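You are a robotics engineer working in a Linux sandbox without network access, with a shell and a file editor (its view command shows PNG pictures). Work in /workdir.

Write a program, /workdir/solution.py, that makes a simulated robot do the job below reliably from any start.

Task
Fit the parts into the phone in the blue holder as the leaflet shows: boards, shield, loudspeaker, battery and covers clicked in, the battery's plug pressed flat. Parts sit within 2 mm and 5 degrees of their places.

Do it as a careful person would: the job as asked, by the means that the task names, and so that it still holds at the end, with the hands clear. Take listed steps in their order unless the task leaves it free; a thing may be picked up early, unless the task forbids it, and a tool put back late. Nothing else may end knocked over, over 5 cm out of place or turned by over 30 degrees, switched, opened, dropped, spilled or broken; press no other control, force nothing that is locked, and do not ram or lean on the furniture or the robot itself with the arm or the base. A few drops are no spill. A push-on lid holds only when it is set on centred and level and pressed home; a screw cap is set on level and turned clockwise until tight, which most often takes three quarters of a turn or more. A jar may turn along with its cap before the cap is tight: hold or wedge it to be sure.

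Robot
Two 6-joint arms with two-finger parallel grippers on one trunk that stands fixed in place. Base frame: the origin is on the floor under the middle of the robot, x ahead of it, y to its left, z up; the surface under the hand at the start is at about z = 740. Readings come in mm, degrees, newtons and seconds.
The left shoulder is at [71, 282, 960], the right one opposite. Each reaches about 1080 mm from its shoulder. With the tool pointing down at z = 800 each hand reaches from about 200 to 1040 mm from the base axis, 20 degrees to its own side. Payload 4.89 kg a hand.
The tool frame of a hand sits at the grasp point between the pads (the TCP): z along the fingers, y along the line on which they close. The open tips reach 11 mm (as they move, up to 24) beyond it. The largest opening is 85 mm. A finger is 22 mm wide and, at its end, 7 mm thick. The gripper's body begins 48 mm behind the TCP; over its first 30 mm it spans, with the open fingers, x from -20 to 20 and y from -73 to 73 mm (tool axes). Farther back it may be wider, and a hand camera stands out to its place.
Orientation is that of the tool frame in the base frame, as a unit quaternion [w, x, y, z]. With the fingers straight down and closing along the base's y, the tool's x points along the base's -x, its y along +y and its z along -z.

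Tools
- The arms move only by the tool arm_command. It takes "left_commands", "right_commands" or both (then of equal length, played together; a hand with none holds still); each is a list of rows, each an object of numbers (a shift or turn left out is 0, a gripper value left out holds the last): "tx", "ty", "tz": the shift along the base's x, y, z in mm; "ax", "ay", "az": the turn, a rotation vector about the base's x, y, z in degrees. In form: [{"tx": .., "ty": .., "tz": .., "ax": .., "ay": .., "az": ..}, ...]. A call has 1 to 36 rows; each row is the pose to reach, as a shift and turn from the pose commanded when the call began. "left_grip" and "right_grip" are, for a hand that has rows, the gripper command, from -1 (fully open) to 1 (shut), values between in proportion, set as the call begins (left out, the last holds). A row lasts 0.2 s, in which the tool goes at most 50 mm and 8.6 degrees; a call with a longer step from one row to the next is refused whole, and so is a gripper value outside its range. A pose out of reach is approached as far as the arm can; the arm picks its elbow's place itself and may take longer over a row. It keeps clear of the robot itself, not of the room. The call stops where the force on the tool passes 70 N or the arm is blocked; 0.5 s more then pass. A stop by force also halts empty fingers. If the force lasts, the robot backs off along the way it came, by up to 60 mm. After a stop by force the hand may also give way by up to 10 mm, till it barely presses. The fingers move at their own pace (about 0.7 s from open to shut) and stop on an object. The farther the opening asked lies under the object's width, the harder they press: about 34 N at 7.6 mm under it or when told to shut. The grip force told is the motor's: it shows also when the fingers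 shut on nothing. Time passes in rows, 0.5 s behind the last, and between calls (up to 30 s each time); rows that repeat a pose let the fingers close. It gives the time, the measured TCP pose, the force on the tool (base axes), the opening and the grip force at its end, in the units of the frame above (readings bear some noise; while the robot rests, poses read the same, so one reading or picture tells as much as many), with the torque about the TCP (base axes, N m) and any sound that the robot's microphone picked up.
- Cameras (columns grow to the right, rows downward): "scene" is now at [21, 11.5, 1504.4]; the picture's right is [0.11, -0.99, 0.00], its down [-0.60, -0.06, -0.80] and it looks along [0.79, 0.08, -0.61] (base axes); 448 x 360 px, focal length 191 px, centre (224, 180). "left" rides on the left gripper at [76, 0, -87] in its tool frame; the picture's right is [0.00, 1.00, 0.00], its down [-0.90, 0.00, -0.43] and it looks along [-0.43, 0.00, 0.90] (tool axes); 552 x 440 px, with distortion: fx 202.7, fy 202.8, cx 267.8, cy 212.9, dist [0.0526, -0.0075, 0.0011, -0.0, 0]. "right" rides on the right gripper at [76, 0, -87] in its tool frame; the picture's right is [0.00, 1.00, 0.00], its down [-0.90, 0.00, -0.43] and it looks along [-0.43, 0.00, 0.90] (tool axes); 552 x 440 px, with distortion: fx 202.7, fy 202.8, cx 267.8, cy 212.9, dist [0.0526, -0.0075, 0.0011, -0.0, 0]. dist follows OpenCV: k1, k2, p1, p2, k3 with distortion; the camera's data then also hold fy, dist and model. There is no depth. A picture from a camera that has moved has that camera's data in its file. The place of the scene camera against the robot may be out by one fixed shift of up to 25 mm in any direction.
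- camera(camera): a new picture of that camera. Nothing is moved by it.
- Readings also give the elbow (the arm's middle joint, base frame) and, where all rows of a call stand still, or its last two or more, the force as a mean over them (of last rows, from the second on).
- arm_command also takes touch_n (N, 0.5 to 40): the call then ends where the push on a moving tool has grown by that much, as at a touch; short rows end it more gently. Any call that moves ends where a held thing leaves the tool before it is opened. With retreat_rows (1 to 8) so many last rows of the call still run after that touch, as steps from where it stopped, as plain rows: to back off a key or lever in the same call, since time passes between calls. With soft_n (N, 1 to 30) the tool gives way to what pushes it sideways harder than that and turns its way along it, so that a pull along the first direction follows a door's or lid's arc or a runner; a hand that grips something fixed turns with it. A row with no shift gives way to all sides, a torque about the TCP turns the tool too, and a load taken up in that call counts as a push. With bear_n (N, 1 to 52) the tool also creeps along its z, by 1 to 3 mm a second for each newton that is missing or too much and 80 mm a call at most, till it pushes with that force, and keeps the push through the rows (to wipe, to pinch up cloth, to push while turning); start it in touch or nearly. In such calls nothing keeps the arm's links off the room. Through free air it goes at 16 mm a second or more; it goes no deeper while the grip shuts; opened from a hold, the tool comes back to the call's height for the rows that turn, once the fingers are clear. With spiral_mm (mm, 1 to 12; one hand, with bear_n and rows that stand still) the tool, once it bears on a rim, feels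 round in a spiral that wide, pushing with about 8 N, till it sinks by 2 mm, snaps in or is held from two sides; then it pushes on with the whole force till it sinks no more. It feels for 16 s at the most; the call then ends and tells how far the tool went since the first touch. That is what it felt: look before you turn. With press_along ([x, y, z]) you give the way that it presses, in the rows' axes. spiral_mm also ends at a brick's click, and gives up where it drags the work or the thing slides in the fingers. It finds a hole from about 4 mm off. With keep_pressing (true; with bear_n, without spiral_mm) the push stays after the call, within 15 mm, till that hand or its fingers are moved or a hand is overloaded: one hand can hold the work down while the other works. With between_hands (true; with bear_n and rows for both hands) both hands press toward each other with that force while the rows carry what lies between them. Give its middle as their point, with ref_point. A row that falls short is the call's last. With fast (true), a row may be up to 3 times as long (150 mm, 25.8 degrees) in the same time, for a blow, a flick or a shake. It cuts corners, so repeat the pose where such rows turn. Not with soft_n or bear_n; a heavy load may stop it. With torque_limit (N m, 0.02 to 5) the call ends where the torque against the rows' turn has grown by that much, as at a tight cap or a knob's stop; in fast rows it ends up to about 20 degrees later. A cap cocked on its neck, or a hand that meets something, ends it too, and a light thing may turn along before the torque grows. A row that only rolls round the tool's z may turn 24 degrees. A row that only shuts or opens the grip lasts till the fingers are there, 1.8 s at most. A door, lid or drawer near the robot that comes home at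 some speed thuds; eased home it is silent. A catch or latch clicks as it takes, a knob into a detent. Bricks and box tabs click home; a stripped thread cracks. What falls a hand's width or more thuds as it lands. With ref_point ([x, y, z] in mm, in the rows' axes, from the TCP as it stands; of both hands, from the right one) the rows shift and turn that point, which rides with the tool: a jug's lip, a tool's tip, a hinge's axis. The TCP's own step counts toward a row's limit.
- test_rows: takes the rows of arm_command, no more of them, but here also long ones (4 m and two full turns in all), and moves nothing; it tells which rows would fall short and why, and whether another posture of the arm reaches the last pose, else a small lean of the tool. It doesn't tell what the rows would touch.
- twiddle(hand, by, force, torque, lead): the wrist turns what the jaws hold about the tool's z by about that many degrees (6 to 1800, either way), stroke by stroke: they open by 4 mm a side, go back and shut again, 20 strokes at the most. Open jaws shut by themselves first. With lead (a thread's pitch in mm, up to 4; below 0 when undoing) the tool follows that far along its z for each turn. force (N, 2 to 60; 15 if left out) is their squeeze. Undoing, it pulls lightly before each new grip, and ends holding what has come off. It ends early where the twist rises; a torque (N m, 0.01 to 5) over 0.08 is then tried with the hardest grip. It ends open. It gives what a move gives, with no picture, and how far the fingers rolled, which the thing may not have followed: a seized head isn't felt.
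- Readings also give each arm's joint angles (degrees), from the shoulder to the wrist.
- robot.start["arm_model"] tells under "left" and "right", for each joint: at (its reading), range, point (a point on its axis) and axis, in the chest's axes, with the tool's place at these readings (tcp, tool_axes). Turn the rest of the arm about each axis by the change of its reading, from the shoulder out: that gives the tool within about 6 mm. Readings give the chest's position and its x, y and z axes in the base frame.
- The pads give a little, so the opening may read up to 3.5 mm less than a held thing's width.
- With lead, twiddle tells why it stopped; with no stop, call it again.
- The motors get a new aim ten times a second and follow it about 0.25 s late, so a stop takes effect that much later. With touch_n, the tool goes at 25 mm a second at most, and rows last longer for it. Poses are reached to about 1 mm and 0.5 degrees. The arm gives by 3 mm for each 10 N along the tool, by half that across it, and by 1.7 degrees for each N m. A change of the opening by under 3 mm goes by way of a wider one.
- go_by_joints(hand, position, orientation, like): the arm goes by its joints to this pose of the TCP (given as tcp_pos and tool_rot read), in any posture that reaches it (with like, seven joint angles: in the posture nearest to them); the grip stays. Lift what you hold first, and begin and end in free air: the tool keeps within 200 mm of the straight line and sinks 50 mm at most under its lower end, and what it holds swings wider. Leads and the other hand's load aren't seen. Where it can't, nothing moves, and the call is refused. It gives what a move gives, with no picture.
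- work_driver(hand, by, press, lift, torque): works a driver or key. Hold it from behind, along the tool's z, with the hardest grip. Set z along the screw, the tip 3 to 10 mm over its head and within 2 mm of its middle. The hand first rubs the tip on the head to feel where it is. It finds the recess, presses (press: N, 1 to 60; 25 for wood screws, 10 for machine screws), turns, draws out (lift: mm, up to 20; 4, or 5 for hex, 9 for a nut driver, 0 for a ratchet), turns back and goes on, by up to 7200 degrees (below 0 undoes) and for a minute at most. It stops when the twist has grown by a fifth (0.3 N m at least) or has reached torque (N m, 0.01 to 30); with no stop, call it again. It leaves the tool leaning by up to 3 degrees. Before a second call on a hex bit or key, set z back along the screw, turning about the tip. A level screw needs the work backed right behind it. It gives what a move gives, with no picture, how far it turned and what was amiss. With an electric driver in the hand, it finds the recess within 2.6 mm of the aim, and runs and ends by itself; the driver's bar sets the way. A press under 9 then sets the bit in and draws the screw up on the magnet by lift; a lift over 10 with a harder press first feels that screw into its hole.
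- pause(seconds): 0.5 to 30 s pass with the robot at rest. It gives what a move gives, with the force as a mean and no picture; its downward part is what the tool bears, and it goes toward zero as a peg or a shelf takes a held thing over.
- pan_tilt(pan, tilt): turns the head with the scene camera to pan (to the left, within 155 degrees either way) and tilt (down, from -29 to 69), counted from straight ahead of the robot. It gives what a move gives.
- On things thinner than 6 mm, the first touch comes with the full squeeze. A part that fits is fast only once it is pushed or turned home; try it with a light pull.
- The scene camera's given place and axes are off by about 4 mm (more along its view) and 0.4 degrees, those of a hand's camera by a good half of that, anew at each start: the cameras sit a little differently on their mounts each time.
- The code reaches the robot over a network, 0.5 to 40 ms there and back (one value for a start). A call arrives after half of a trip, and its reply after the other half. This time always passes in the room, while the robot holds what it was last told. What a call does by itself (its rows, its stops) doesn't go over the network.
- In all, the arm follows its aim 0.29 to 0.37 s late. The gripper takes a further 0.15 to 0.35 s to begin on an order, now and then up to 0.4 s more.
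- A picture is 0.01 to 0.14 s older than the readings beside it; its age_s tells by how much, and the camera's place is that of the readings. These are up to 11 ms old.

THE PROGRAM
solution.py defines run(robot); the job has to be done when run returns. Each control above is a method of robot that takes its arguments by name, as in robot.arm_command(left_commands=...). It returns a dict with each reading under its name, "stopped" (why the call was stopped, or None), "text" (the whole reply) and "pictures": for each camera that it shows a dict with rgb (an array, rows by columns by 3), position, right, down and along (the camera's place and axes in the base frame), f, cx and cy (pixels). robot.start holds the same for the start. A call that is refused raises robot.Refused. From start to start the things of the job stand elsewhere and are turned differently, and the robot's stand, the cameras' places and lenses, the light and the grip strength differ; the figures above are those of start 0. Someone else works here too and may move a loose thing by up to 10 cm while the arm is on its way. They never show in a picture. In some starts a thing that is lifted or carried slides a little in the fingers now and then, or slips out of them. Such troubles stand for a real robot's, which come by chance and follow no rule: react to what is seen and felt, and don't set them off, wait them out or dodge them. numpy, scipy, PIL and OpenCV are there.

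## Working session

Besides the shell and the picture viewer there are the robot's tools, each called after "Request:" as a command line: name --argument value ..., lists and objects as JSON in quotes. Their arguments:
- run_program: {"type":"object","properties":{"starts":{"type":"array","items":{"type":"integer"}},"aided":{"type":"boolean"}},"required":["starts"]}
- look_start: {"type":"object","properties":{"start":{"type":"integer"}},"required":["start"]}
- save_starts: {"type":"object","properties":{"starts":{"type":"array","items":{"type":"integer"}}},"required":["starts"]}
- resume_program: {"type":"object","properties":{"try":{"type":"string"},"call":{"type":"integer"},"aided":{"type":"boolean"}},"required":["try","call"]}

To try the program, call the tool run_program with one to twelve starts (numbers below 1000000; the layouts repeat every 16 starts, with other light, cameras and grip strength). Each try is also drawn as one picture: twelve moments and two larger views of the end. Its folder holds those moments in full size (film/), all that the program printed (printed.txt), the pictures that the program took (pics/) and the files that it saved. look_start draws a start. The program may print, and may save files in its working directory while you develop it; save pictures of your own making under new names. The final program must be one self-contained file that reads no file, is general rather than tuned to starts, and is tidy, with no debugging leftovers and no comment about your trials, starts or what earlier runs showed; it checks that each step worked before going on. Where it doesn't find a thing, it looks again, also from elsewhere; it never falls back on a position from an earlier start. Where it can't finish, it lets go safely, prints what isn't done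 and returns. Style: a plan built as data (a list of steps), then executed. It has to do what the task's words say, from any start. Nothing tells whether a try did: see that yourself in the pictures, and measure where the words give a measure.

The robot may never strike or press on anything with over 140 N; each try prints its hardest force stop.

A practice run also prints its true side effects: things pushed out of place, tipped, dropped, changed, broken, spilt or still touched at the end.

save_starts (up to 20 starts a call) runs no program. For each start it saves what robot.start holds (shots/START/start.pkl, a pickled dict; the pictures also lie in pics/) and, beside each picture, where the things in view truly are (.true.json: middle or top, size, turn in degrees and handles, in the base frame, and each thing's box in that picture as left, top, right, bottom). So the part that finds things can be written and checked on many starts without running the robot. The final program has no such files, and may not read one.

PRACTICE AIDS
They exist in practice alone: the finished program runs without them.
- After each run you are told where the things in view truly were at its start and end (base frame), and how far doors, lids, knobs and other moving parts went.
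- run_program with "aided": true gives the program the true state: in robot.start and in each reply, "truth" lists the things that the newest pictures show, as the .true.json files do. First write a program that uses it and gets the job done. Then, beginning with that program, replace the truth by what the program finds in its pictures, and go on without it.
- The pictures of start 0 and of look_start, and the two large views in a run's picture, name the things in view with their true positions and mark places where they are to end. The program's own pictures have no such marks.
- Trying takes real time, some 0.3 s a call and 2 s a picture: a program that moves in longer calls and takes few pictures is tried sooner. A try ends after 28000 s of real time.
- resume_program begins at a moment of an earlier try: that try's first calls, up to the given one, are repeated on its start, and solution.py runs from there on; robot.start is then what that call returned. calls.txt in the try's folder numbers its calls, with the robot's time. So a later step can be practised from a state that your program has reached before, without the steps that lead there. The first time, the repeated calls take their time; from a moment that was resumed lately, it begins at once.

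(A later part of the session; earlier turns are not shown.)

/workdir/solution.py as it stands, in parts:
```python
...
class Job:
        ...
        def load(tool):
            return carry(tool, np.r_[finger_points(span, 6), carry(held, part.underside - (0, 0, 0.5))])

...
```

Request:
run_program --starts '[13,15,2,7,8,11]' --aided true

```text
start 13: the program ran to its end; ended at 169 s after 98 calls; force stops 1, the hardest at 70 N; side effects: none; picture: runs/047_start13/film.png
truly, at the start (base frame, mm): main camera middle [619.0, 261.0, 755.0], turned -103.0 degrees; wide camera middle [696.0, 301.0, 755.0], turned -117.0 degrees; front camera middle [601.0, 206.0, 754.0], turned -105.0 degrees; earpiece middle [639.0, 320.0, 754.0], turned -114.0 degrees; vibration motor middle [729.0, 171.0, 754.0], turned -109.0 degrees; main board middle [678.0, 246.0, 754.0], turned -106.0 degrees; copper shield can middle [658.0, 187.0, 752.0], turned -113.0 degrees; charging board middle [752.0, -237.0, 754.0], turned -83.0 degrees; loudspeaker box middle [750.0, -182.0, 754.0], turned -94.0 degrees; yellow-edged phone battery middle [651.0, -223.0, 754.0], turned -86.0 degrees; main board cover middle [754.0, 247.0, 752.0], turned -112.0 degrees; white antenna cover middle [754.0, -295.0, 752.0], turned -84.0 degrees; steel heater tube middle [695.0, 405.0, 789.0], turned -90.0 degrees; knurled ring nut middle [620.0, 415.0, 747.0], turned -90.0 degrees; new heater middle [755.0, 405.0, 782.0], turned -90.0 degrees; burnt heater middle [815.0, 405.0, 782.0], turned -90.0 degrees
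truly, at the end (base frame, mm): front camera middle [789.0, 75.0, 755.0], turned -91.0 degrees; vibration motor middle [780.0, 155.0, 754.0], turned -109.0 degrees; main board middle [730.0, 230.0, 754.0], turned -105.0 degrees; copper shield can middle [710.0, 171.0, 752.0], turned -113.0 degrees; loudspeaker box middle [750.0, -182.0, 754.0], turned -94.0 degrees; yellow-edged phone battery middle [651.0, -223.0, 754.0], turned -86.0 degrees; main board cover middle [806.0, 231.0, 752.0], turned -111.0 degrees; white antenna cover middle [754.0, -295.0, 752.0], turned -84.0 degrees; steel heater tube middle [695.0, 405.0, 789.0], turned -90.0 degrees; knurled ring nut middle [620.0, 415.0, 747.0], turned -90.0 degrees; new heater middle [755.0, 405.0, 782.0], turned -90.0 degrees; heater stand middle [755.0, 405.0, 753.0], turned -90.0 degrees; burnt heater middle [815.0, 405.0, 782.0], turned -90.0 degrees; battery parts board middle [707.0, -239.0, 746.0], turned -88.0 degrees; purple cloth middle [785.0, -578.0, 761.0], its own corners [[711.0, -531.0, 747.0], [776.0, -596.0, 740.0], [742.0, -626.0, 758.0], [811.0, -487.0, 742.0]], 24% lying open; battery ribbon plug middle [656.0, -175.0, 761.0], turned to 45.0 degrees (shut 0.0, open 70.0)
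truly, parts that move: battery ribbon plug turns from 0 (shut) to 70 (open) degrees: 45 at the start, 45 to 45 on the way, 45 at the end

start 15: the program ran to its end; ended at 921 s after 567 calls; force stops 0; side effects: none; picture: runs/047_start15/film.png
truly, at the start (base frame, mm): main camera middle [730.0, 223.0, 755.0], turned -82.0 degrees; wide camera middle [788.0, 288.0, 755.0], turned -96.0 degrees; earpiece middle [728.0, 285.0, 754.0], turned -93.0 degrees; main board middle [790.0, 230.0, 754.0], turned -85.0 degrees; copper shield can middle [792.0, 168.0, 752.0], turned -92.0 degrees; charging board middle [800.0, -263.0, 754.0], turned -91.0 degrees; loudspeaker box middle [805.0, -208.0, 754.0], turned -102.0 degrees; yellow-edged phone battery middle [702.0, -234.0, 754.0], turned -94.0 degrees; main board cover middle [861.0, 258.0, 752.0], turned -91.0 degrees; knurled ring nut middle [670.0, 415.0, 747.0], turned -90.0 degrees; steel heater tube middle [745.0, 405.0, 789.0], turned -90.0 degrees; new heater middle [805.0, 405.0, 782.0], turned -90.0 degrees; small parts board middle [802.0, 226.0, 746.0], turned -88.0 degrees; heater stand middle [805.0, 405.0, 753.0], turned -90.0 degrees; battery parts board middle [755.0, -258.0, 746.0], turned -96.0 degrees; empty phone frame middle [815.0, 0.0, 754.0], turned -90.0 degrees
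truly, at the end (base frame, mm): main camera middle [789.0, 70.0, 756.0], turned -90.0 degrees; wide camera middle [789.0, 51.0, 756.0], turned -91.0 degrees; front camera middle [839.0, 75.0, 755.0], turned -90.0 degrees; earpiece middle [818.0, 76.0, 755.0], turned -90.0 degrees; vibration motor middle [943.0, 174.0, 750.0], turned -94.0 degrees; main board middle [823.0, 53.0, 755.0], turned -90.0 degrees; copper shield can middle [825.0, 57.0, 757.0], turned -89.0 degrees; yellow-edged phone battery middle [702.0, -234.0, 754.0], turned -94.0 degrees; main board cover middle [945.0, 257.0, 752.0], turned -91.0 degrees; white antenna cover middle [793.0, -320.0, 752.0], turned -92.0 degrees; knurled ring nut middle [670.0, 415.0, 747.0], turned -90.0 degrees; steel heater tube middle [745.0, 405.0, 789.0], turned -90.0 degrees; new heater middle [805.0, 405.0, 782.0], turned -90.0 degrees; heater stand middle [805.0, 405.0, 753.0], turned -90.0 degrees; battery parts board middle [755.0, -258.0, 746.0], turned -96.0 degrees; battery ribbon plug middle [713.0, -188.0, 761.0], turned to 45.0 degrees (shut 0.0, open 70.0)
truly, parts that move: battery ribbon plug turns from 0 (shut) to 70 (open) degrees: 45 at the start, 45 to 45 on the way, 45 at the end

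start 2: the program ran to its end; ended at 947 s after 613 calls; force stops 0; side effects: none; picture: runs/047_start2/film.png
truly, at the start (base frame, mm): main camera middle [669.0, 147.0, 755.0], turned -58.0 degrees; wide camera middle [695.0, 229.0, 755.0], turned -72.0 degrees; earpiece middle [641.0, 202.0, 754.0], turned -69.0 degrees; main board middle [721.0, 177.0, 754.0], turned -61.0 degrees; copper shield can middle [748.0, 121.0, 752.0], turned -68.0 degrees; charging board middle [825.0, -257.0, 754.0], turned -73.0 degrees; loudspeaker box middle [814.0, -204.0, 754.0], turned -84.0 degrees; yellow-edged phone battery middle [724.0, -261.0, 754.0], turned -76.0 degrees; main board cover middle [774.0, 232.0, 752.0], turned -67.0 degrees; white antenna cover middle [838.0, -314.0, 752.0], turned -74.0 degrees; steel heater tube middle [695.0, 355.0, 789.0], turned -90.0 degrees; new heater middle [755.0, 355.0, 782.0], turned -90.0 degrees; knurled ring nut middle [620.0, 365.0, 747.0], turned -90.0 degrees; small parts board middle [733.0, 179.0, 746.0], turned -64.0 degrees; burnt heater middle [815.0, 355.0, 782.0], turned -90.0 degrees; heater stand middle [755.0, 355.0, 753.0], turned -90.0 degrees
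truly, at the end (base frame, mm): main camera middle [739.0, 20.0, 756.0], turned -90.0 degrees; wide camera middle [739.0, 0.0, 756.0], turned -90.0 degrees; charging board middle [770.0, -116.0, 755.0], turned -90.0 degrees; loudspeaker box middle [743.0, -116.0, 756.0], turned -90.0 degrees; yellow-edged phone battery middle [765.0, -59.0, 755.0], turned -90.0 degrees; main board cover middle [773.0, 7.0, 757.0], turned -90.0 degrees; white antenna cover middle [777.0, -116.0, 757.0], turned -92.0 degrees; knurled ring nut middle [620.0, 365.0, 747.0], turned -90.0 degrees; steel heater tube middle [695.0, 355.0, 789.0], turned -90.0 degrees; new heater middle [755.0, 355.0, 782.0], turned -90.0 degrees; heater stand middle [755.0, 355.0, 753.0], turned -90.0 degrees; burnt heater middle [815.0, 355.0, 782.0], turned -90.0 degrees; battery parts board middle [782.0, -340.0, 746.0], turned -89.0 degrees; purple cloth middle [785.0, -628.0, 761.0], its own corners [[711.0, -581.0, 747.0], [776.0, -646.0, 740.0], [742.0, -676.0, 758.0], [811.0, -537.0, 742.0]], 24% lying open; red scrap tray middle [765.0, 675.0, 754.0], turned -87.0 degrees; small parts board middle [787.0, 203.0, 746.0], turned -63.0 degrees
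truly, parts that move: battery ribbon plug turns from 0 (shut) to 70 (open) degrees: 45 at the start, -2 to 45 on the way, -2 at the end

start 7: the program ran to its end; ended at 498 s after 312 calls; force stops 1, the hardest at 70 N; side effects: none; picture: runs/047_start7/film.png
truly, at the start (base frame, mm): main camera middle [666.0, 171.0, 755.0], turned -69.0 degrees; wide camera middle [708.0, 246.0, 755.0], turned -83.0 degrees; front camera middle [681.0, 115.0, 754.0], turned -71.0 degrees; earpiece middle [650.0, 231.0, 754.0], turned -80.0 degrees; main board middle [723.0, 190.0, 754.0], turned -72.0 degrees; copper shield can middle [739.0, 130.0, 752.0], turned -79.0 degrees; charging board middle [809.0, -263.0, 754.0], turned -91.0 degrees; loudspeaker box middle [815.0, -208.0, 754.0], turned -102.0 degrees; yellow-edged phone battery middle [711.0, -234.0, 754.0], turned -94.0 degrees; main board cover middle [786.0, 234.0, 752.0], turned -78.0 degrees; white antenna cover middle [803.0, -320.0, 752.0], turned -92.0 degrees; steel heater tube middle [745.0, 355.0, 789.0], turned -90.0 degrees; knurled ring nut middle [670.0, 365.0, 747.0], turned -90.0 degrees; small parts board middle [736.0, 189.0, 746.0], turned -75.0 degrees; battery parts board middle [764.0, -258.0, 746.0], turned -96.0 degrees; new heater middle [805.0, 355.0, 782.0], turned -90.0 degrees
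truly, at the end (base frame, mm): main camera middle [788.0, 20.0, 756.0], turned -90.0 degrees; wide camera middle [788.0, 1.0, 756.0], turned -90.0 degrees; front camera middle [839.0, 25.0, 755.0], turned -89.0 degrees; earpiece middle [818.0, 25.0, 755.0], turned -90.0 degrees; vibration motor middle [841.0, -116.0, 755.0], turned -103.0 degrees; main board middle [822.0, 3.0, 755.0], turned -90.0 degrees; copper shield can middle [824.0, 7.0, 757.0], turned -90.0 degrees; charging board middle [809.0, -263.0, 754.0], turned -91.0 degrees; loudspeaker box middle [815.0, -208.0, 754.0], turned -102.0 degrees; yellow-edged phone battery middle [711.0, -234.0, 754.0], turned -94.0 degrees; main board cover middle [845.0, 243.0, 752.0], turned -79.0 degrees; white antenna cover middle [803.0, -320.0, 752.0], turned -92.0 degrees; knurled ring nut middle [670.0, 365.0, 747.0], turned -90.0 degrees; steel heater tube middle [745.0, 355.0, 789.0], turned -90.0 degrees; new heater middle [805.0, 355.0, 782.0], turned -90.0 degrees; heater stand middle [805.0, 355.0, 753.0], turned -90.0 degrees
truly, parts that move: battery ribbon plug turns from 0 (shut) to 70 (open) degrees: 45 at the start, 45 to 45 on the way, 45 at the end

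start 8: the program ran to its end; ended at 986 s after 596 calls; force stops 0; side effects: none; picture: runs/047_start8/film.png
truly, at the start (base frame, mm): main camera middle [654.0, 57.0, 755.0], turned -75.0 degrees; wide camera middle [704.0, 128.0, 755.0], turned -89.0 degrees; front camera middle [662.0, 0.0, 754.0], turned -77.0 degrees; earpiece middle [645.0, 119.0, 754.0], turned -86.0 degrees; vibration motor middle [792.0, 27.0, 754.0], turned -81.0 degrees; main board middle [713.0, 70.0, 754.0], turned -78.0 degrees; copper shield can middle [722.0, 9.0, 752.0], turned -85.0 degrees; charging board middle [786.0, -392.0, 754.0], turned -92.0 degrees; loudspeaker box middle [793.0, -338.0, 754.0], turned -103.0 degrees; yellow-edged phone battery middle [689.0, -362.0, 754.0], turned -95.0 degrees; main board cover middle [780.0, 107.0, 752.0], turned -84.0 degrees; white antenna cover middle [779.0, -450.0, 752.0], turned -93.0 degrees; steel heater tube middle [745.0, 255.0, 789.0], turned -90.0 degrees; knurled ring nut middle [670.0, 265.0, 747.0], turned -90.0 degrees; battery ribbon plug middle [701.0, -316.0, 761.0], turned to 45.0 degrees (shut 0.0, open 70.0); new heater middle [805.0, 255.0, 782.0], turned -90.0 degrees
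truly, at the end (base frame, mm): main camera middle [789.0, -80.0, 756.0], turned -90.0 degrees; wide camera middle [789.0, -99.0, 756.0], turned -90.0 degrees; charging board middle [820.0, -216.0, 755.0], turned -89.0 degrees; loudspeaker box middle [793.0, -216.0, 756.0], turned -90.0 degrees; yellow-edged phone battery middle [815.0, -159.0, 755.0], turned -90.0 degrees; main board cover middle [823.0, -93.0, 757.0], turned -90.0 degrees; white antenna cover middle [827.0, -216.0, 757.0], turned -90.0 degrees; battery parts board middle [740.0, -397.0, 746.0], turned -97.0 degrees; knurled ring nut middle [670.0, 265.0, 747.0], turned -90.0 degrees; steel heater tube middle [745.0, 255.0, 789.0], turned -90.0 degrees; new heater middle [805.0, 255.0, 782.0], turned -90.0 degrees; red scrap tray middle [815.0, 575.0, 754.0], turned -87.0 degrees; heater stand middle [805.0, 255.0, 753.0], turned -90.0 degrees; burnt heater middle [865.0, 255.0, 782.0], turned -90.0 degrees
truly, parts that move: battery ribbon plug turns from 0 (shut) to 70 (open) degrees: 45 at the start, -2 to 45 on the way, -2 at the end

start 11: the program ran to its end; ended at 1254 s after 806 calls; force stops 0; side effects: none; picture: runs/047_start11/film.png
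truly, at the start (base frame, mm): main camera middle [660.0, 156.0, 755.0], turned -90.0 degrees; wide camera middle [726.0, 212.0, 755.0], turned -104.0 degrees; front camera middle [654.0, 99.0, 754.0], turned -92.0 degrees; earpiece middle [666.0, 218.0, 754.0], turned -101.0 degrees; vibration motor middle [786.0, 93.0, 754.0], turned -96.0 degrees; main board middle [720.0, 154.0, 754.0], turned -93.0 degrees; copper shield can middle [714.0, 93.0, 752.0], turned -100.0 degrees; charging board middle [772.0, -348.0, 754.0], turned -65.0 degrees; loudspeaker box middle [753.0, -296.0, 754.0], turned -76.0 degrees; yellow-edged phone battery middle [672.0, -365.0, 754.0], turned -68.0 degrees; main board cover middle [794.0, 173.0, 752.0], turned -99.0 degrees; white antenna cover middle [792.0, -402.0, 752.0], turned -66.0 degrees; battery parts board middle [730.0, -363.0, 746.0], turned -70.0 degrees; empty phone frame middle [765.0, -100.0, 754.0], turned -90.0 degrees; steel heater tube middle [695.0, 305.0, 789.0], turned -90.0 degrees; knurled ring nut middle [620.0, 315.0, 747.0], turned -90.0 degrees
truly, at the end (base frame, mm): main camera middle [739.0, -29.0, 756.0], turned -90.0 degrees; wide camera middle [738.0, -49.0, 756.0], turned -90.0 degrees; front camera middle [789.0, -25.0, 755.0], turned -90.0 degrees; earpiece middle [767.0, -24.0, 755.0], turned -90.0 degrees; vibration motor middle [861.0, 90.0, 750.0], turned -95.0 degrees; main board middle [772.0, -47.0, 755.0], turned -90.0 degrees; copper shield can middle [774.0, -43.0, 757.0], turned -91.0 degrees; charging board middle [772.0, -348.0, 754.0], turned -65.0 degrees; loudspeaker box middle [753.0, -296.0, 754.0], turned -76.0 degrees; yellow-edged phone battery middle [672.0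, -365.0, 754.0], turned -68.0 degrees; main board cover middle [873.0, 170.0, 752.0], turned -97.0 degrees; white antenna cover middle [792.0, -402.0, 752.0], turned -66.0 degrees; battery ribbon plug middle [662.0, -318.0, 761.0], turned to 45.0 degrees (shut 0.0, open 70.0); knurled ring nut middle [620.0, 315.0, 747.0], turned -90.0 degrees; steel heater tube middle [695.0, 305.0, 789.0], turned -90.0 degrees; battery parts board middle [730.0, -363.0, 746.0], turned -70.0 degrees
truly, parts that move: battery ribbon plug turns from 0 (shut) to 70 (open) degrees: 45 at the start, 45 to 45 on the way, 45 at the end
```

```bash
cd /workdir && cp old/clean_047.py solution.py; for s in 13 7 15 11; do echo == $s; grep -a -E "SHOVED|Looking again|Could not" runs/047_start$s/printed.txt | cut -c1-140 | uniq -c | head -9; done; python3 - <<'EOF'
import pickle
for s in (15,11):
    last=None
    for l in pickle.load(open(f'runs/047_start{s}/log.pkl','rb')):
        t=l['truth'].get('vibration motor')
        k=t and (t['centre'],t['tilt'])
        if k!=last and l['n']<420: print(s,l['n'],l['by'][-1],k)
        last=k
EOF
grep -a -B1 -A1 SHOVED runs/047_start15/printed.txt | cut -c1-60
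```

```text
== 13
      1 Could not shove: stopped in row 5 (left hand): the force on the tool passed its limit at 70 N (the readings are from after the stop).
== 7
      1 SHOVED 1 [0.97 0.26 0.  ]
      1 Could not shove: stopped in row 10 (right hand): the force on the tool passed its limit at 70 N (the readings are from after the stop).
== 15
      1 SHOVED 1 [1.   0.04 0.  ]
      1 The wide camera: it left the fingers. Looking again.
      3 The vibration motor: the fingers do not get down behind it. Looking again.
      1 The vibration motor: the fingers did not close on it. Looking again.
      1 The vibration motor: it left the fingers. Looking again.
      1 The vibration motor: the fingers did not close on it. Looking again.
      1 Could not fit the vibration motor: it does not go into its place.
== 11
      1 SHOVED 1 [ 0.99 -0.1   0.  ]
      1 The main camera: the fingers do not get down behind it. Looking again.
      7 The vibration motor: the fingers did not close on it. Looking again.
      1 Could not fit the vibration motor: it does not go into its place.
15 4 find_phone ([864.0, 178.0, 754.0], 0)
15 98 inspect ([939.0, 185.0, 750.0], 72)
15 149 in_hand ([939.0, 185.0, 750.0], 71)
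15 204 in_hand ([939.0, 185.0, 750.0], 72)
15 358 inspect ([939.0, 185.0, 750.0], 71)
15 373 inspect ([936.0, 173.0, 750.0], 90)
15 392 inspect ([936.0, 174.0, 750.0], 90)
11 4 find_phone ([786.0, 93.0, 754.0], 0)
11 98 inspect ([861.0, 90.0, 750.0], 90)
[90] PRESS front camera True 
SHOVED 1 [1.   0.04 0.  ]
[100] SEE earpiece -1.58 u2 [726.4 290.7 751.1] -14.5 tilt 7
```

```bash
cd /workdir && cmp solution.py old/clean_047.py && echo same && cat src/[a-g]_*.py | cmp - solution.py && echo srcsame && wc solution.py && python3 -c "import ast;ast.parse(open('solution.py').read())" && ls
```

```text
same
srcsame
 1463  8985 72129 solution.py
br.sh
c1.pkl
c1.py
c2.py
c3.py
c4.py
c5.pkl
c5.py
c6.py
cal.pkl
calls.py
cam.py
ck.py
d1.pkl
d1.py
d10.pkl
d10.py
d11.py
d12.py
d13.py
d14.py
d15.pkl
d15.py
d16.py
d17.py
d18.py
d19.py
d2.py
d20.py
d21.py
d22.py
d23.py
d24.py
d25.py
d26.py
d27.py
d28.py
d29.py
d3.py
d30.pkl
d30.py
d31.py
d32.py
d33.py
d34.py
d35.py
d36.py
d37.py
d38.py
d39.py
d4.py
d40.pkl
d40.py
d41.py
d5.py
d6.py
d7.py
d8.pkl
d8.py
d9.py
ds.py
e.py
e1.py
e10.py
e2.py
e3.py
e4.py
e5.py
e6.py
e7.py
e8.py
e9.py
ed.py
fit0.py
gr.py
hist.py
hts.py
lay.pkl
lay.py
mk.sh
mos.py
mv.py
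nom.sh
old
p1.py
p2.py
p3.py
p4.py
p5.py
p6.py
p7.py
perch.pkl
perch_fit.pkl
pics
pq.sh
pr.sh
r1.py
r2.py
r3.py
r4.py
r5.py
r6.py
replay.py
rim.py
rj.py
runs
shots
sm.py
solution.py
src
start0
t2.py
t3.py
t4.py
t5.py
truth.py
vf.py
vf10.py
vf2.py
vf3.py
vf4.py
vf5.py
vf6.py
vf7.py
vf8.py
vf9.py
vis.py
vw.py
x_common.py
x_drop.py
x_flip.py
x_late.py
x_move.py
x_plug.py
x_rim.py
x_rival.py
x_tip.py
x_turn.py
x_wall.py
xlib.py
```

```bash
cd /workdir && sed -n 1,520p solution.py
```

```text
"""Fit the parts into the phone in the blue holder, in the leaflet's order.

Lengths are in mm, angles in degrees, forces in N. Poses are 4 x 4 matrices.
"""
from collections import namedtuple
from contextlib import suppress
from dataclasses import dataclass, replace
from functools import lru_cache
from itertools import product

import cv2
import numpy as np
from numpy.linalg import inv, norm
from scipy.spatial.transform import Rotation
from scipy.special import ndtr


# ---------------------------------------------------------------- geometry

def frame(position=(0, 0, 0), axes=np.eye(3)):
    pose = np.eye(4)
    pose[:3, :3], pose[:3, 3] = axes, position
    return pose


def shift(x=0.0, y=0.0, z=0.0):
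    return frame((x, y, z))


def turn(x=0.0, y=0.0, z=0.0):
    return frame(axes=Rotation.from_rotvec((x, y, z), degrees=True).as_matrix())


def from_six(six):
    return shift(*six[:3]) @ turn(*six[3:])


def to_six(pose):
    return np.r_[pose[:3, 3], Rotation.from_matrix(pose[:3, :3]).as_rotvec(degrees=True)]


def gap(start, end):
    """The shift and the turn, in the base's axes, that lead from one pose to another."""
    return np.r_[end[:3, 3] - start[:3, 3], to_six(end @ inv(start))[3:]]


def moved(pose, six):
    """The pose after a shift and a turn about its own origin, both in the base's axes."""
    return frame(pose[:3, 3] + six[:3], turn(*six[3:])[:3, :3] @ pose[:3, :3])


def up(pose, height):
    return shift(z=height) @ pose


def carry(pose, points):
    return np.asarray(points, float) @ pose[:3, :3].T + pose[:3, 3]


def yaw_of(pose):
    return np.degrees(np.arctan2(pose[1, 0], pose[0, 0]))


def tilt_of(pose):
    return np.degrees(np.arccos(np.clip(pose[2, 2], -1, 1)))


def wrap(angle, period=360):
    return (angle + period / 2) % period - period / 2


# ---------------------------------------------------------------- the things

# A rounded box between two heights. It is a flat patch where they are equal,
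# and a pocket where its face lies under its base.
Block = namedtuple("Block", "x y length width radius base face material", defaults=[None])


def disc(x, y, diameter, base, face, material=None):
    return Block(x, y, diameter, diameter, diameter / 2, base, face, material)


@dataclass(frozen=True, eq=False)
class Part:
    """A part of the phone, with its shape in its own axes."""
    name: str
    blocks: tuple           # the first one is the body
    place: tuple            # where its origin belongs, in the phone's axes
    period: int = 360       # the turn after which it looks the same; 0 if it is round
    clicks: bool = True
    spurs: tuple = ()       # what stands up from it while it is loose

    @property
    def body(self):
        return self.blocks[0]

    @property
    def top(self):
        return max(block.face for block in self.blocks)

    @property
    def underside(self):
        xs, ys = (np.linspace(1 - size / 2, size / 2 - 1, int(size / 2)) for size in self.body[2:4])
        return np.array(list(product(xs, ys, [self.body.base])))

    def extent(self, side):
        """Its size towards the side at some turn, and along that side."""
        return self.body[3:1:-1] if side % 180 == 90 else self.body[2:4]


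COLOURS = {"black": (27, 27, 28), "glass": (24, 27, 37), "graphite": (50, 51, 55),
           "steel": (72, 71, 72), "white": (100, 100, 106), "gold": (92, 72, 38),
           "yellow": (92, 72, 22), "copper": (91, 69, 62), "red": (87, 30, 30),
           "green": (29, 54, 31), "blue": (40, 50, 84), "navy": (25, 37, 64), "brass": (76, 60, 34)}
GREY = 64               # the phone's frame, on the same scale

BENCH_HEIGHT = 740.0
BENCH, BOARD, POST = -10.0, -5.0, 2.0               # heights in the phone's axes
FLOOR, DECK, RIM = 3.0, 5.5, 8.5
PLAY = 0.35             # between a part and the walls of its pocket
AJAR = 1.4              # how high a part rests on its catches before it clicks in
PERCH = 3.0             # how high one side rests where it has missed the pocket

FRONT_CAMERA = Part("front camera", (
    Block(0, 0, 8.5, 8.5, 0.6, 0, 3.0, "brass"),
    disc(0, 0, 6.6, 3.0, 3.7, "black"), disc(0, 0, 3.4, 3.9, 3.9, "glass")),
    (-74.75, 24, FLOOR), 90, clicks=False)
EARPIECE = Part("earpiece", (
    Block(0, 0, 7, 15, 1, 0, 3.2, "black"), Block(0, 0, 4.5, 11, 0.5, 3.5, 3.5, "steel")),
    (-75.5, 3, FLOOR), 180, clicks=False)
WIDE_CAMERA = Part("wide camera", (
    Block(0, 0, 11, 11, 0.6, 0, 3.9, "navy"),
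    disc(0, 0, 8.6, 3.9, 4.7, "black"), disc(0, 0, 4.5, 4.9, 4.9, "glass")),
    (-51, -26, FLOOR), 90, clicks=False)
MAIN_CAMERA = Part("main camera", (
    Block(0, 0, 14, 14, 0.6, 0, 4.2, "steel"),
    disc(0, 0, 11, 4.2, 5.0, "black"), disc(0, 0, 5.9, 5.2, 5.2, "glass")),
    (-70, -26, FLOOR), 90, clicks=False)
MAIN_BOARD = Part("main board", (
    Block(0, 0, 32, 47, 0.5, 0, 1.8, "green"), Block(-4, 2, 17.4, 22.4, 0, 1.8, 3.0, "black"),
    Block(11, 0.5, 4.6, 10, 0, 2.1, 2.1, "gold"), Block(-9.9, -18.1, 7, 6, 0, 1.8, 2.8, "white"),
    Block(8.1, -18.1, 6, 4, 0, 1.8, 2.6, "steel")),
    (-53, 7.5, FLOOR))
SHIELD = Part("copper shield can", (
    Block(0, 0, 19.8, 25, 0.5, -1.2, 0.55, "copper"),),
    (-57, 9.5, FLOOR + 3), 180)
MOTOR = Part("vibration motor", (
    disc(0, 0, 10, 0, 3.4, "steel"), disc(0, 0, 6.7, 3.4, 3.4, "red")),
    (66, 26.5, FLOOR), 0, clicks=False)
CHARGING_BOARD = Part("charging board", (
    Block(0, 0, 22, 26, 0.5, 0, 1.8, "blue"), Block(7.2, 0, 7.3, 9, 0.5, 1.8, 3.9, "white")),
    (66, 5, FLOOR))
LOUDSPEAKER = Part("loudspeaker box", (
    Block(0, 0, 22, 22, 1.5, 0, 4.7, "black"), Block(-3.5, 0, 11, 15, 0.5, 5, 5, "white"),
    Block(8.6, 0, 2.4, 16, 0.5, 5, 5, "red")),
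    (66, -22, FLOOR))
ANTENNA_COVER = Part("white antenna cover", (
    Block(0, 0, 24, 43, 2, -2, 0.5, "white"), Block(8, 0, 3, 32, 0.5, 0.6, 0.6, "gold")),
    (65.8, 12, DECK + 2))
BATTERY = Part("yellow-edged phone battery", (
    Block(0, 0, 84, 58, 1, 0, 4.1, "white"), Block(-39, 0, 6, 58, 0, 0, 4.3, "yellow")),
    (9, 0, FLOOR), spurs=(Block(-47, 8, 11, 8, 0, 0, 14),))
MAIN_COVER = Part("main board cover", (
    Block(0, 0, 44.4, 51, 1.5, -2, 0.5, "black"), Block(7.1, 0, 24, 30, 0, 0.65, 0.65, "graphite"),
    disc(-15, -16, 6, 0.7, 0.7, "gold")),
    (-56.9, 8, DECK + 2))

POCKETED = (FRONT_CAMERA, EARPIECE, WIDE_CAMERA, MAIN_CAMERA, MAIN_BOARD, MOTOR,
            CHARGING_BOARD, LOUDSPEAKER, BATTERY)
PARTS = POCKETED + (SHIELD, ANTENNA_COVER, MAIN_COVER)

SCREWS = [(x, y) for x in (-90, 90) for y in (-44, 44)]
HOLDER = ((Block(0, 0, 196, 104, 6, BENCH, 3.9),)
          + tuple(disc(x, y, 9, 4, 5.8) for x, y in SCREWS)
          + tuple(disc(x, y, 4, 6.5, 6.5) for x, y in SCREWS))
BAY_MARKS = (Block(9, 12, 84, 8, 0, 2.9, 2.9), Block(9, -14, 84, 12, 0, 2.9, 2.9),
             Block(26, -1, 15, 7, 0, 2.9, 2.9))
BRASS_DOTS = tuple(disc(x, y, 3.4, 5.65, 5.65) for x, y in
                   ((-32, 33), (48, 33), (76, 23), (48, -33), (-41, -33), (-60, -34)))


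def post(part):
    """The top of the post on which a part waits on its board."""
    return Block(0, 0, 0.7 * part.body.length, 0.7 * part.body.width, 0, 0, 0)


def pocket(part):
    body = part.body
    radius = 0 if part.period else body.radius + PLAY
    return Block(*part.place[:2], body.length + 2 * PLAY, body.width + 2 * PLAY, radius, DECK, FLOOR)


@lru_cache(maxsize=None)
def stances(part):
    """How a part can lie: the right way up or, if it is a small one, on its back or on its edge."""
    body, thickness = part.body, (part.body.face + part.top) / 2
    back = replace(part, blocks=(body._replace(face=part.top),))
    edge = replace(part, blocks=(body._replace(length=thickness, radius=0.5, face=body.length),), period=180)
    return (part,) if part.clicks else (part, back, edge)


def seats(part):
    """How a small part can lie at its place: in its pocket, or with one side still up on the rim."""
    yield np.eye(4)
    for side in range(0, 360, 90 if part.period else 45):
        span = part.extent(side)[0]
        for out in np.arange(1.3, min(5, 0.45 * span)):
            slant = np.degrees(np.arctan2(PERCH, span + PLAY - out))
            yield turn(z=side) @ shift(out - span / 2) @ turn(y=-slant) @ shift(span / 2) @ turn(z=-side)


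POCKETS = tuple(pocket(part) for part in POCKETED)
EMPTY_PHONE = HOLDER + BAY_MARKS + BRASS_DOTS + POCKETS
SHELL = (Block(0, 0, 197.5, 105.5, 6, BENCH, 3.9), *HOLDER[1:],        # the holder, with a margin
         Block(0, 0, 164, 76, 8, 0, RIM), Block(0, 0, 160, 72, 6, RIM, DECK), *POCKETS)

PAD = 11.0              # half the width of a finger
WIDEST = 85.0
MOUNT = shift(75.7, 0, -86.8) @ turn(y=-25.5) @ turn(z=90)      # the hand camera on the tool


def tip_length(opening):
    """How far the fingertips reach beyond the TCP."""
    return np.interp(opening, (0, 12.7, 26.3, 42.8, 54, 64.3, 75, 85.2),
                     (24.1, 24.3, 23.7, 22.0, 20.2, 18.0, 14.9, 10.9))


# ---------------------------------------------------------------- fitting outlines to pictures

CELL = 10               # pictures are compared in square cells of this many pixels
GRAIN = 6.0             # the variance of a pixel that no model explains
FLAT = (0, 1, 5)        # the freedoms of a thing that lies at a known height


@lru_cache(maxsize=None)
def pixel_rays(rows, columns, lens, distortion):
    """The ray through each pixel, in the camera's axes."""
    fx, fy, cx, cy = lens
    pixels = np.stack(np.meshgrid(np.arange(columns), np.arange(rows)), -1).astype(float)
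    plain = cv2.undistortPointsIter(
        pixels.reshape(-1, 1, 2), np.array([[fx, 0, cx], [0, fy, cy], [0, 0, 1]]),
        np.array(distortion), None, None, (3, 30, 1e-6)).reshape(rows, columns, 2)
    return np.dstack([plain, np.ones((rows, columns))]).astype(np.float32)


def cells_of(image):
    """Cuts an image into two staggered grids of cells: cells x pixels x channels."""
    windows = np.lib.stride_tricks.sliding_window_view(image, (CELL, CELL), (0, 1))
    return np.concatenate([windows[first::CELL, first::CELL].reshape(-1, image.shape[2], CELL ** 2)
                           for first in (0, CELL // 2)]).transpose(0, 2, 1)


class View:
    """A hand camera's picture, with the pose of the tool that took it."""

    def __init__(self, picture, tool, opening, mount, blur, cast=1.0):
        self.rgb = np.asarray(picture["rgb"], np.float32)
        self.lens = (picture["f"], picture.get("fy", picture["f"]), picture["cx"], picture["cy"])
        self.distortion = tuple(picture.get("dist", np.zeros(5)))
        self.tool, self.mount, self.blur, self.cast = tool, mount, blur, cast
        self.clear = self.past_gripper(opening)
        self.scales = {}

    @property
    def camera(self):
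        return self.tool @ self.mount

    def pixels(self, points):
        """Where points, given in the camera's axes, show in the picture."""
        depth = np.maximum(points[..., 2], 1e-3)
        x, y = points[..., 0] / depth, points[..., 1] / depth
        (fx, fy, cx, cy), (k1, k2, p1, p2, k3) = self.lens, self.distortion
        x, y = np.clip(x, -20, 20), np.clip(y, -20, 20)
        r = np.minimum(x * x + y * y, 4)
        bulge = 1 + r * (k1 + r * (k2 + r * k3))
        return np.stack([fx * (x * bulge + 2 * p1 * x * y + p2 * (r + 2 * x * x)) + cx,
                         fy * (y * bulge + p1 * (r + 2 * y * y) + 2 * p2 * x * y) + cy], -1)

    def past_gripper(self, opening):
        """Marks the pixels that the gripper does not hide."""
        y, z = opening / 2, tip_length(opening)
        finger = ((y - 0.3, z + 0.5), (y + 8, z + 0.5), (y - 0.3, z - 40), (y + 20, z - 40))
        links = ((y - 1, z - 38), (y + 26, z - 36), (0.3 * y + 8, -58), (85, -58),
                 (0.5 * y + 48, z - 40 - 0.3 * (WIDEST - opening)))
        palm = ((0, -47), (60, -47), (0, -80), (60, -80))
        clear = np.ones(self.rgb.shape[:2], np.uint8)
        for half, section in ((PAD + 0.5, finger), (14, links), (20, palm)):
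            for side in (-1, 1):
                corners = [(a, side * b, c) for a in (-half, half) for b, c in section]
                shown = self.pixels(carry(inv(self.mount), corners)).round().astype(np.int32)
                cv2.fillConvexPoly(clear, cv2.convexHull(shown), 0)
        return clear

    def cells(self, scale):
        """Colours, rays and clear pixels of the cells of the picture shrunk by a factor."""
        if scale not in self.scales:
            def shrunk(image):
                return cv2.resize(image, None, fx=1 / scale, fy=1 / scale, interpolation=cv2.INTER_AREA)
            rgb = self.rgb if scale == 1 else cv2.GaussianBlur(self.rgb, (0, 0), 0.8 * scale)
            clear = cells_of(shrunk(self.clear.astype(np.float32))[..., None] > 0.99)
            keep = clear.mean((1, 2)) > 0.3
            rays = cells_of(shrunk(pixel_rays(*self.clear.shape, self.lens, self.distortion)))[keep]
            self.scales[scale] = (cells_of(shrunk(rgb))[keep], rays, rays.mean(1),
                                  clear[keep].astype(np.float32))
        return self.scales[scale]

    def sample(self, points):
        """The colours at a grid of points of the room, and which of them are in sight."""
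        where = self.pixels(carry(inv(self.camera), points)).astype(np.float32)
        return (cv2.remap(self.rgb, where, None, cv2.INTER_LINEAR),
                cv2.remap(self.clear, where, None, cv2.INTER_NEAREST) > 0)


@lru_cache(maxsize=None)
def outline(block):
    """The corners of a block's plan, anticlockwise."""
    per_corner = 1 if block.radius < 0.1 else 2 if block.radius < 1.6 else 4
    angles = (np.arange(4 * per_corner) + 0.5) * np.pi / 2 / per_corner
    ways = np.c_[np.cos(angles), np.sin(angles)]
    core = np.array([block.length, block.width]) / 2 - block.radius
    return (block.x, block.y) + np.sign(ways) * core + ways * block.radius / np.cos(np.pi / 4 / per_corner)


def regions(blocks, eye):
    """The convex regions that blocks make for an eye, each as its edges in space."""
    def edges(corners):
        return np.stack([corners, np.roll(corners, -1, 0)], 1)

    found = []
    for block in blocks:
        face, base = (np.insert(outline(block), 2, z, 1) for z in (block.face, block.base))
        if block.face < block.base:
            found += [edges(base), np.r_[edges(base), edges(face)]]
            continue
        found.append(edges(face))
        if block.face > block.base:
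            raised = eye + (base - eye) * (eye[2] - block.face) / (eye[2] - block.base)
            hull = cv2.convexHull(np.r_[face, raised][:, :2].astype(np.float32), returnPoints=False)
            found.append(edges(np.r_[face, base][hull[:, 0]]))
    return found


def compare(view, blocks, seen_at, motions, scale=1):
    """Compares blocks, at a pose in the camera's axes, with a picture.

    Every region takes its best colour anew in each cell, so light and shade do not matter,
    and cells that the blocks do not explain count for little. Returns the normal equations
    for the motions (each a function from a small amount to a pose) with the picture's blur
    as the last unknown, and how well the outlines match.
    """
    colours, rays, middles, clear = view.cells(scale)
    blur = view.blur if scale == 1 else np.hypot(view.blur / scale, 0.85)
    shapes = regions(blocks, inv(seen_at)[:3, 3])
    edges = np.vstack(shapes)

    def lines_at(pose):
        ends = carry(pose, edges)
        normal = np.cross(ends[:, 1], ends[:, 0])
        return normal / (norm(normal[:, :2], axis=1, keepdims=True) + 1e-12) * view.lens[0] / scale / blur

    lines = lines_at(seen_at)
    rates = np.zeros(lines.shape + (len(motions) + 1,), np.float32)
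    for i, motion in enumerate(motions):
        rates[..., i] = (lines_at(motion(0.01)) - lines) / 0.01
    rates[..., -1] = -lines / blur
    lines, unknowns = lines.astype(np.float32), rates.shape[2]

    crossings, count, first = [], np.zeros(len(colours), int), 0
    for shape in shapes:
        own = lines[first:first + len(shape)]
        crossed = np.nonzero(np.abs((middles @ own.T).min(1)) < 0.55 * CELL / blur + 1)[0]
        depth = rays[crossed] @ own.T
        crossings.append((crossed, count[crossed], depth.min(2), depth.argmin(2) + first))
        count[crossed] += 1
        first += len(shape)
    cell, slot, depth, edge = (np.concatenate(column) for column in zip(*crossings))
    if not len(cell):
        return np.zeros((unknowns, unknowns)), np.zeros(unknowns), 0.0

    used, row = np.unique(cell, return_inverse=True)
    slots, mask = count.max() + 1, clear[used]
    cover = np.zeros((len(used), CELL ** 2, slots), np.float32)
    cover[row, :, slot] = ndtr(depth) - 0.5
    cover[..., -1] = 1
    cover *= mask
    seen, area = colours[used] * mask, mask.sum((1, 2))
    across = cover.transpose(0, 2, 1)
    solver = inv(across @ cover + np.diag([0.15] * (slots - 1) + [1e-6]).astype(np.float32)) @ across
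    paint = solver @ seen
    miss = seen - cover @ paint
    left = (miss ** 2).sum((1, 2)) / area / 3 + GRAIN
    whole = (((seen - seen.sum(1, keepdims=True) / area[:, None, None]) * mask) ** 2).sum((1, 2)) / area / 3 + GRAIN

    slope = np.zeros((len(used), CELL ** 2, unknowns, slots), np.float32)
    slope[row, :, :, slot] = (np.einsum("cpi,cpin->cpn", rays[cell], rates[edge])
                              * np.exp(-depth ** 2 / 2)[..., None] * clear[cell] / np.sqrt(2 * np.pi))
    change = (slope.reshape(len(used), -1, slots) @ paint).reshape(len(used), CELL ** 2, -1)
    change -= cover @ (solver @ change)
    weight = left[:, None, None] ** -0.5
    change = (change * weight).reshape(-1, unknowns, 3).transpose(0, 2, 1).reshape(-1, unknowns).astype(float)
    return change.T @ change, change.T @ (miss * weight).ravel(), float(np.log(whole / left).mean())


def fit(views, blocks, pose, free=FLAT, scales=(2, 1)):
    """Moves a pose along its free axes till the blocks match the pictures; also tells how well."""
    axes = np.eye(6)[list(free)]
    for scale in scales:
        for _ in range(12):
            terms = []
            for view in views:
                seen_at = inv(view.camera) @ pose
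                terms.append(compare(view, blocks, seen_at,
                                     [lambda by, a=a: seen_at @ from_six(a * by) for a in axes], scale))
            normal, pull, match = (sum(column) for column in zip(*terms))
            step = 1.3 * np.linalg.solve(normal[:-1, :-1] + np.eye(len(axes)), pull[:-1])
            pose = pose @ from_six(step @ axes)
            if norm(step) < 0.02 * scale:
                break
    return pose, match / len(views)


def fit_mount(views, blocks, pose, free, scales):
    """Fits a thing's pose, and with it the camera's mount and blur, which it sets in the views."""
    axes, mount, blur = np.eye(6)[list(free)], views[0].mount, views[0].blur
    stiffness = np.r_[np.zeros(len(axes)), 30, 30, 30, 1500, 1500, 1500, 0]
    for scale in scales:
        for _ in range(8):
            terms = []
            for view in views:
                seen_at = inv(view.camera) @ pose
                motions = [lambda by, a=a: seen_at @ from_six(a * by) for a in axes]
                motions += [lambda by, a=a: from_six(-a * by) @ seen_at for a in np.eye(6)]
                terms.append(compare(view, blocks, seen_at, motions, scale))
            normal, pull, match = (sum(column) for column in zip(*terms))
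            off = np.r_[np.zeros(len(axes)), to_six(inv(MOUNT) @ mount), 0]
            held = stiffness / scale ** 3
            step = 1.2 * np.linalg.solve(normal + np.diag(held + 1), pull - held * off)
            pose = pose @ from_six(step[:len(axes)] @ axes)
            mount = mount @ from_six(step[len(axes):-1])
            if scale == 1:
                blur = float(np.clip(blur + 0.7 * step[-1], 0.5, 2.5))
            for view in views:
                view.mount, view.blur = mount, blur
            if norm(step[:-1]) < 0.04 * scale:
                break
    return pose, match / len(views)


# ---------------------------------------------------------------- searching pictures

def grid(half, pitch):
    """Points in a plane, evenly round its origin."""
    xs, ys = (pitch * np.arange(-n, n + 1) for n in np.ceil(np.multiply(half, (1, 1)) / pitch))
    return np.dstack(np.meshgrid(xs, ys, 0))


def plan_view(views, plane, points):
    """The views blended on a plane, nearer and squarer ones counting for more; black where none sees it."""
    points = carry(plane, points)
    total, weights = 0, 1e-9
    for view in views:
        colours, seen = view.sample(points)
        to_camera = (view.camera[:3, 3] - points) / 100
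        weight = (seen * np.maximum(to_camera @ plane[:3, 2], 0) ** 3 / (to_camera ** 2).sum(2) ** 4.5)[..., None]
        total, weights = total + weight * colours / view.cast, weights + weight
    return (total / weights).astype(np.float32)


def edge_field(image):
    """The way that edges run, as vectors of twice the angle, and their strength."""
    down, along = np.gradient(np.atleast_3d(image), axis=(0, 1))
    return (np.dstack([(along ** 2 - down ** 2).mean(2), (2 * along * down).mean(2)]),
            (along ** 2 + down ** 2).mean(2, keepdims=True))


def tints(image):
    """Brightness, up to that of white, and two hues that do not change with the light."""
    mixed = np.log((image + 2) / COLOURS["white"][0]) @ np.array([[0.18, 1, 0], [0.18, -1, -1], [0.18, 0, 1]])
    return np.minimum(mixed, (0, np.inf, np.inf)).astype(np.float32)


def outside(block, points):
    """How far points lie outside a block's plan."""
    past = np.abs(points[..., :2] - block[:2]) - np.divide(block[2:4], 2) + block.radius
    return norm(np.maximum(past, 0), axis=-1) + np.minimum(past.max(-1), 0) - block.radius


@lru_cache(maxsize=None)
def template(blocks, yaw, pitch, blur):
    """How blocks look from above: their tints, how much each pixel counts, and their edges."""
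    points = carry(turn(z=-yaw), grid(np.hypot(*blocks[0][2:4]) / 2 + blur, pitch))
    image, edges, length = np.array(COLOURS[blocks[0].material]), 0, 0
    for block in blocks:
        cover = ndtr(-outside(block, points) / blur)
        image = image + cover[..., None] * (COLOURS[block.material] - image)
        if block.material != "glass":
            field, strength = edge_field(cover)
            edges, length = edges + field, length + strength.sum()
    weight = ndtr(-1.5 * outside(blocks[0], points) / blur - (1 if blocks[1:] else 2.2))
    return tints(image), (weight / weight.sum()).astype(np.float32), (edges / length).astype(np.float32)


def likeness(image, blocks, yaws, pitch, blur):
    """For each yaw and pixel, how much the image there looks like the blocks: 1 at most."""
    def summed(values, weights):
        return cv2.matchTemplate(values, weights, cv2.TM_CCORR)

    seen = tints(image)
    field, strength = edge_field(np.log(image + 10))
    field, squares, light = field / (strength + 0.04 ** 2), (seen ** 2).sum(2), seen[..., 0].copy()
    scores = []
    for yaw in yaws:
        tint, weight, edges = template(blocks, yaw, pitch, blur)
        weighted = tint * weight[..., None]
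        power, brightness = (tint * weighted).sum(), weighted[..., 0].sum()
        miss = (summed(squares, weight) - 2 * summed(seen, weighted) + power
                - 0.7 * (summed(light, weight) - brightness) ** 2)
        leeway = 1 + 30 * (power - brightness ** 2)
        scores.append(summed(field, edges) - 3 * np.sqrt(np.maximum(miss, 0) / leeway + 0.03 ** 2))
    return np.array(scores)
```

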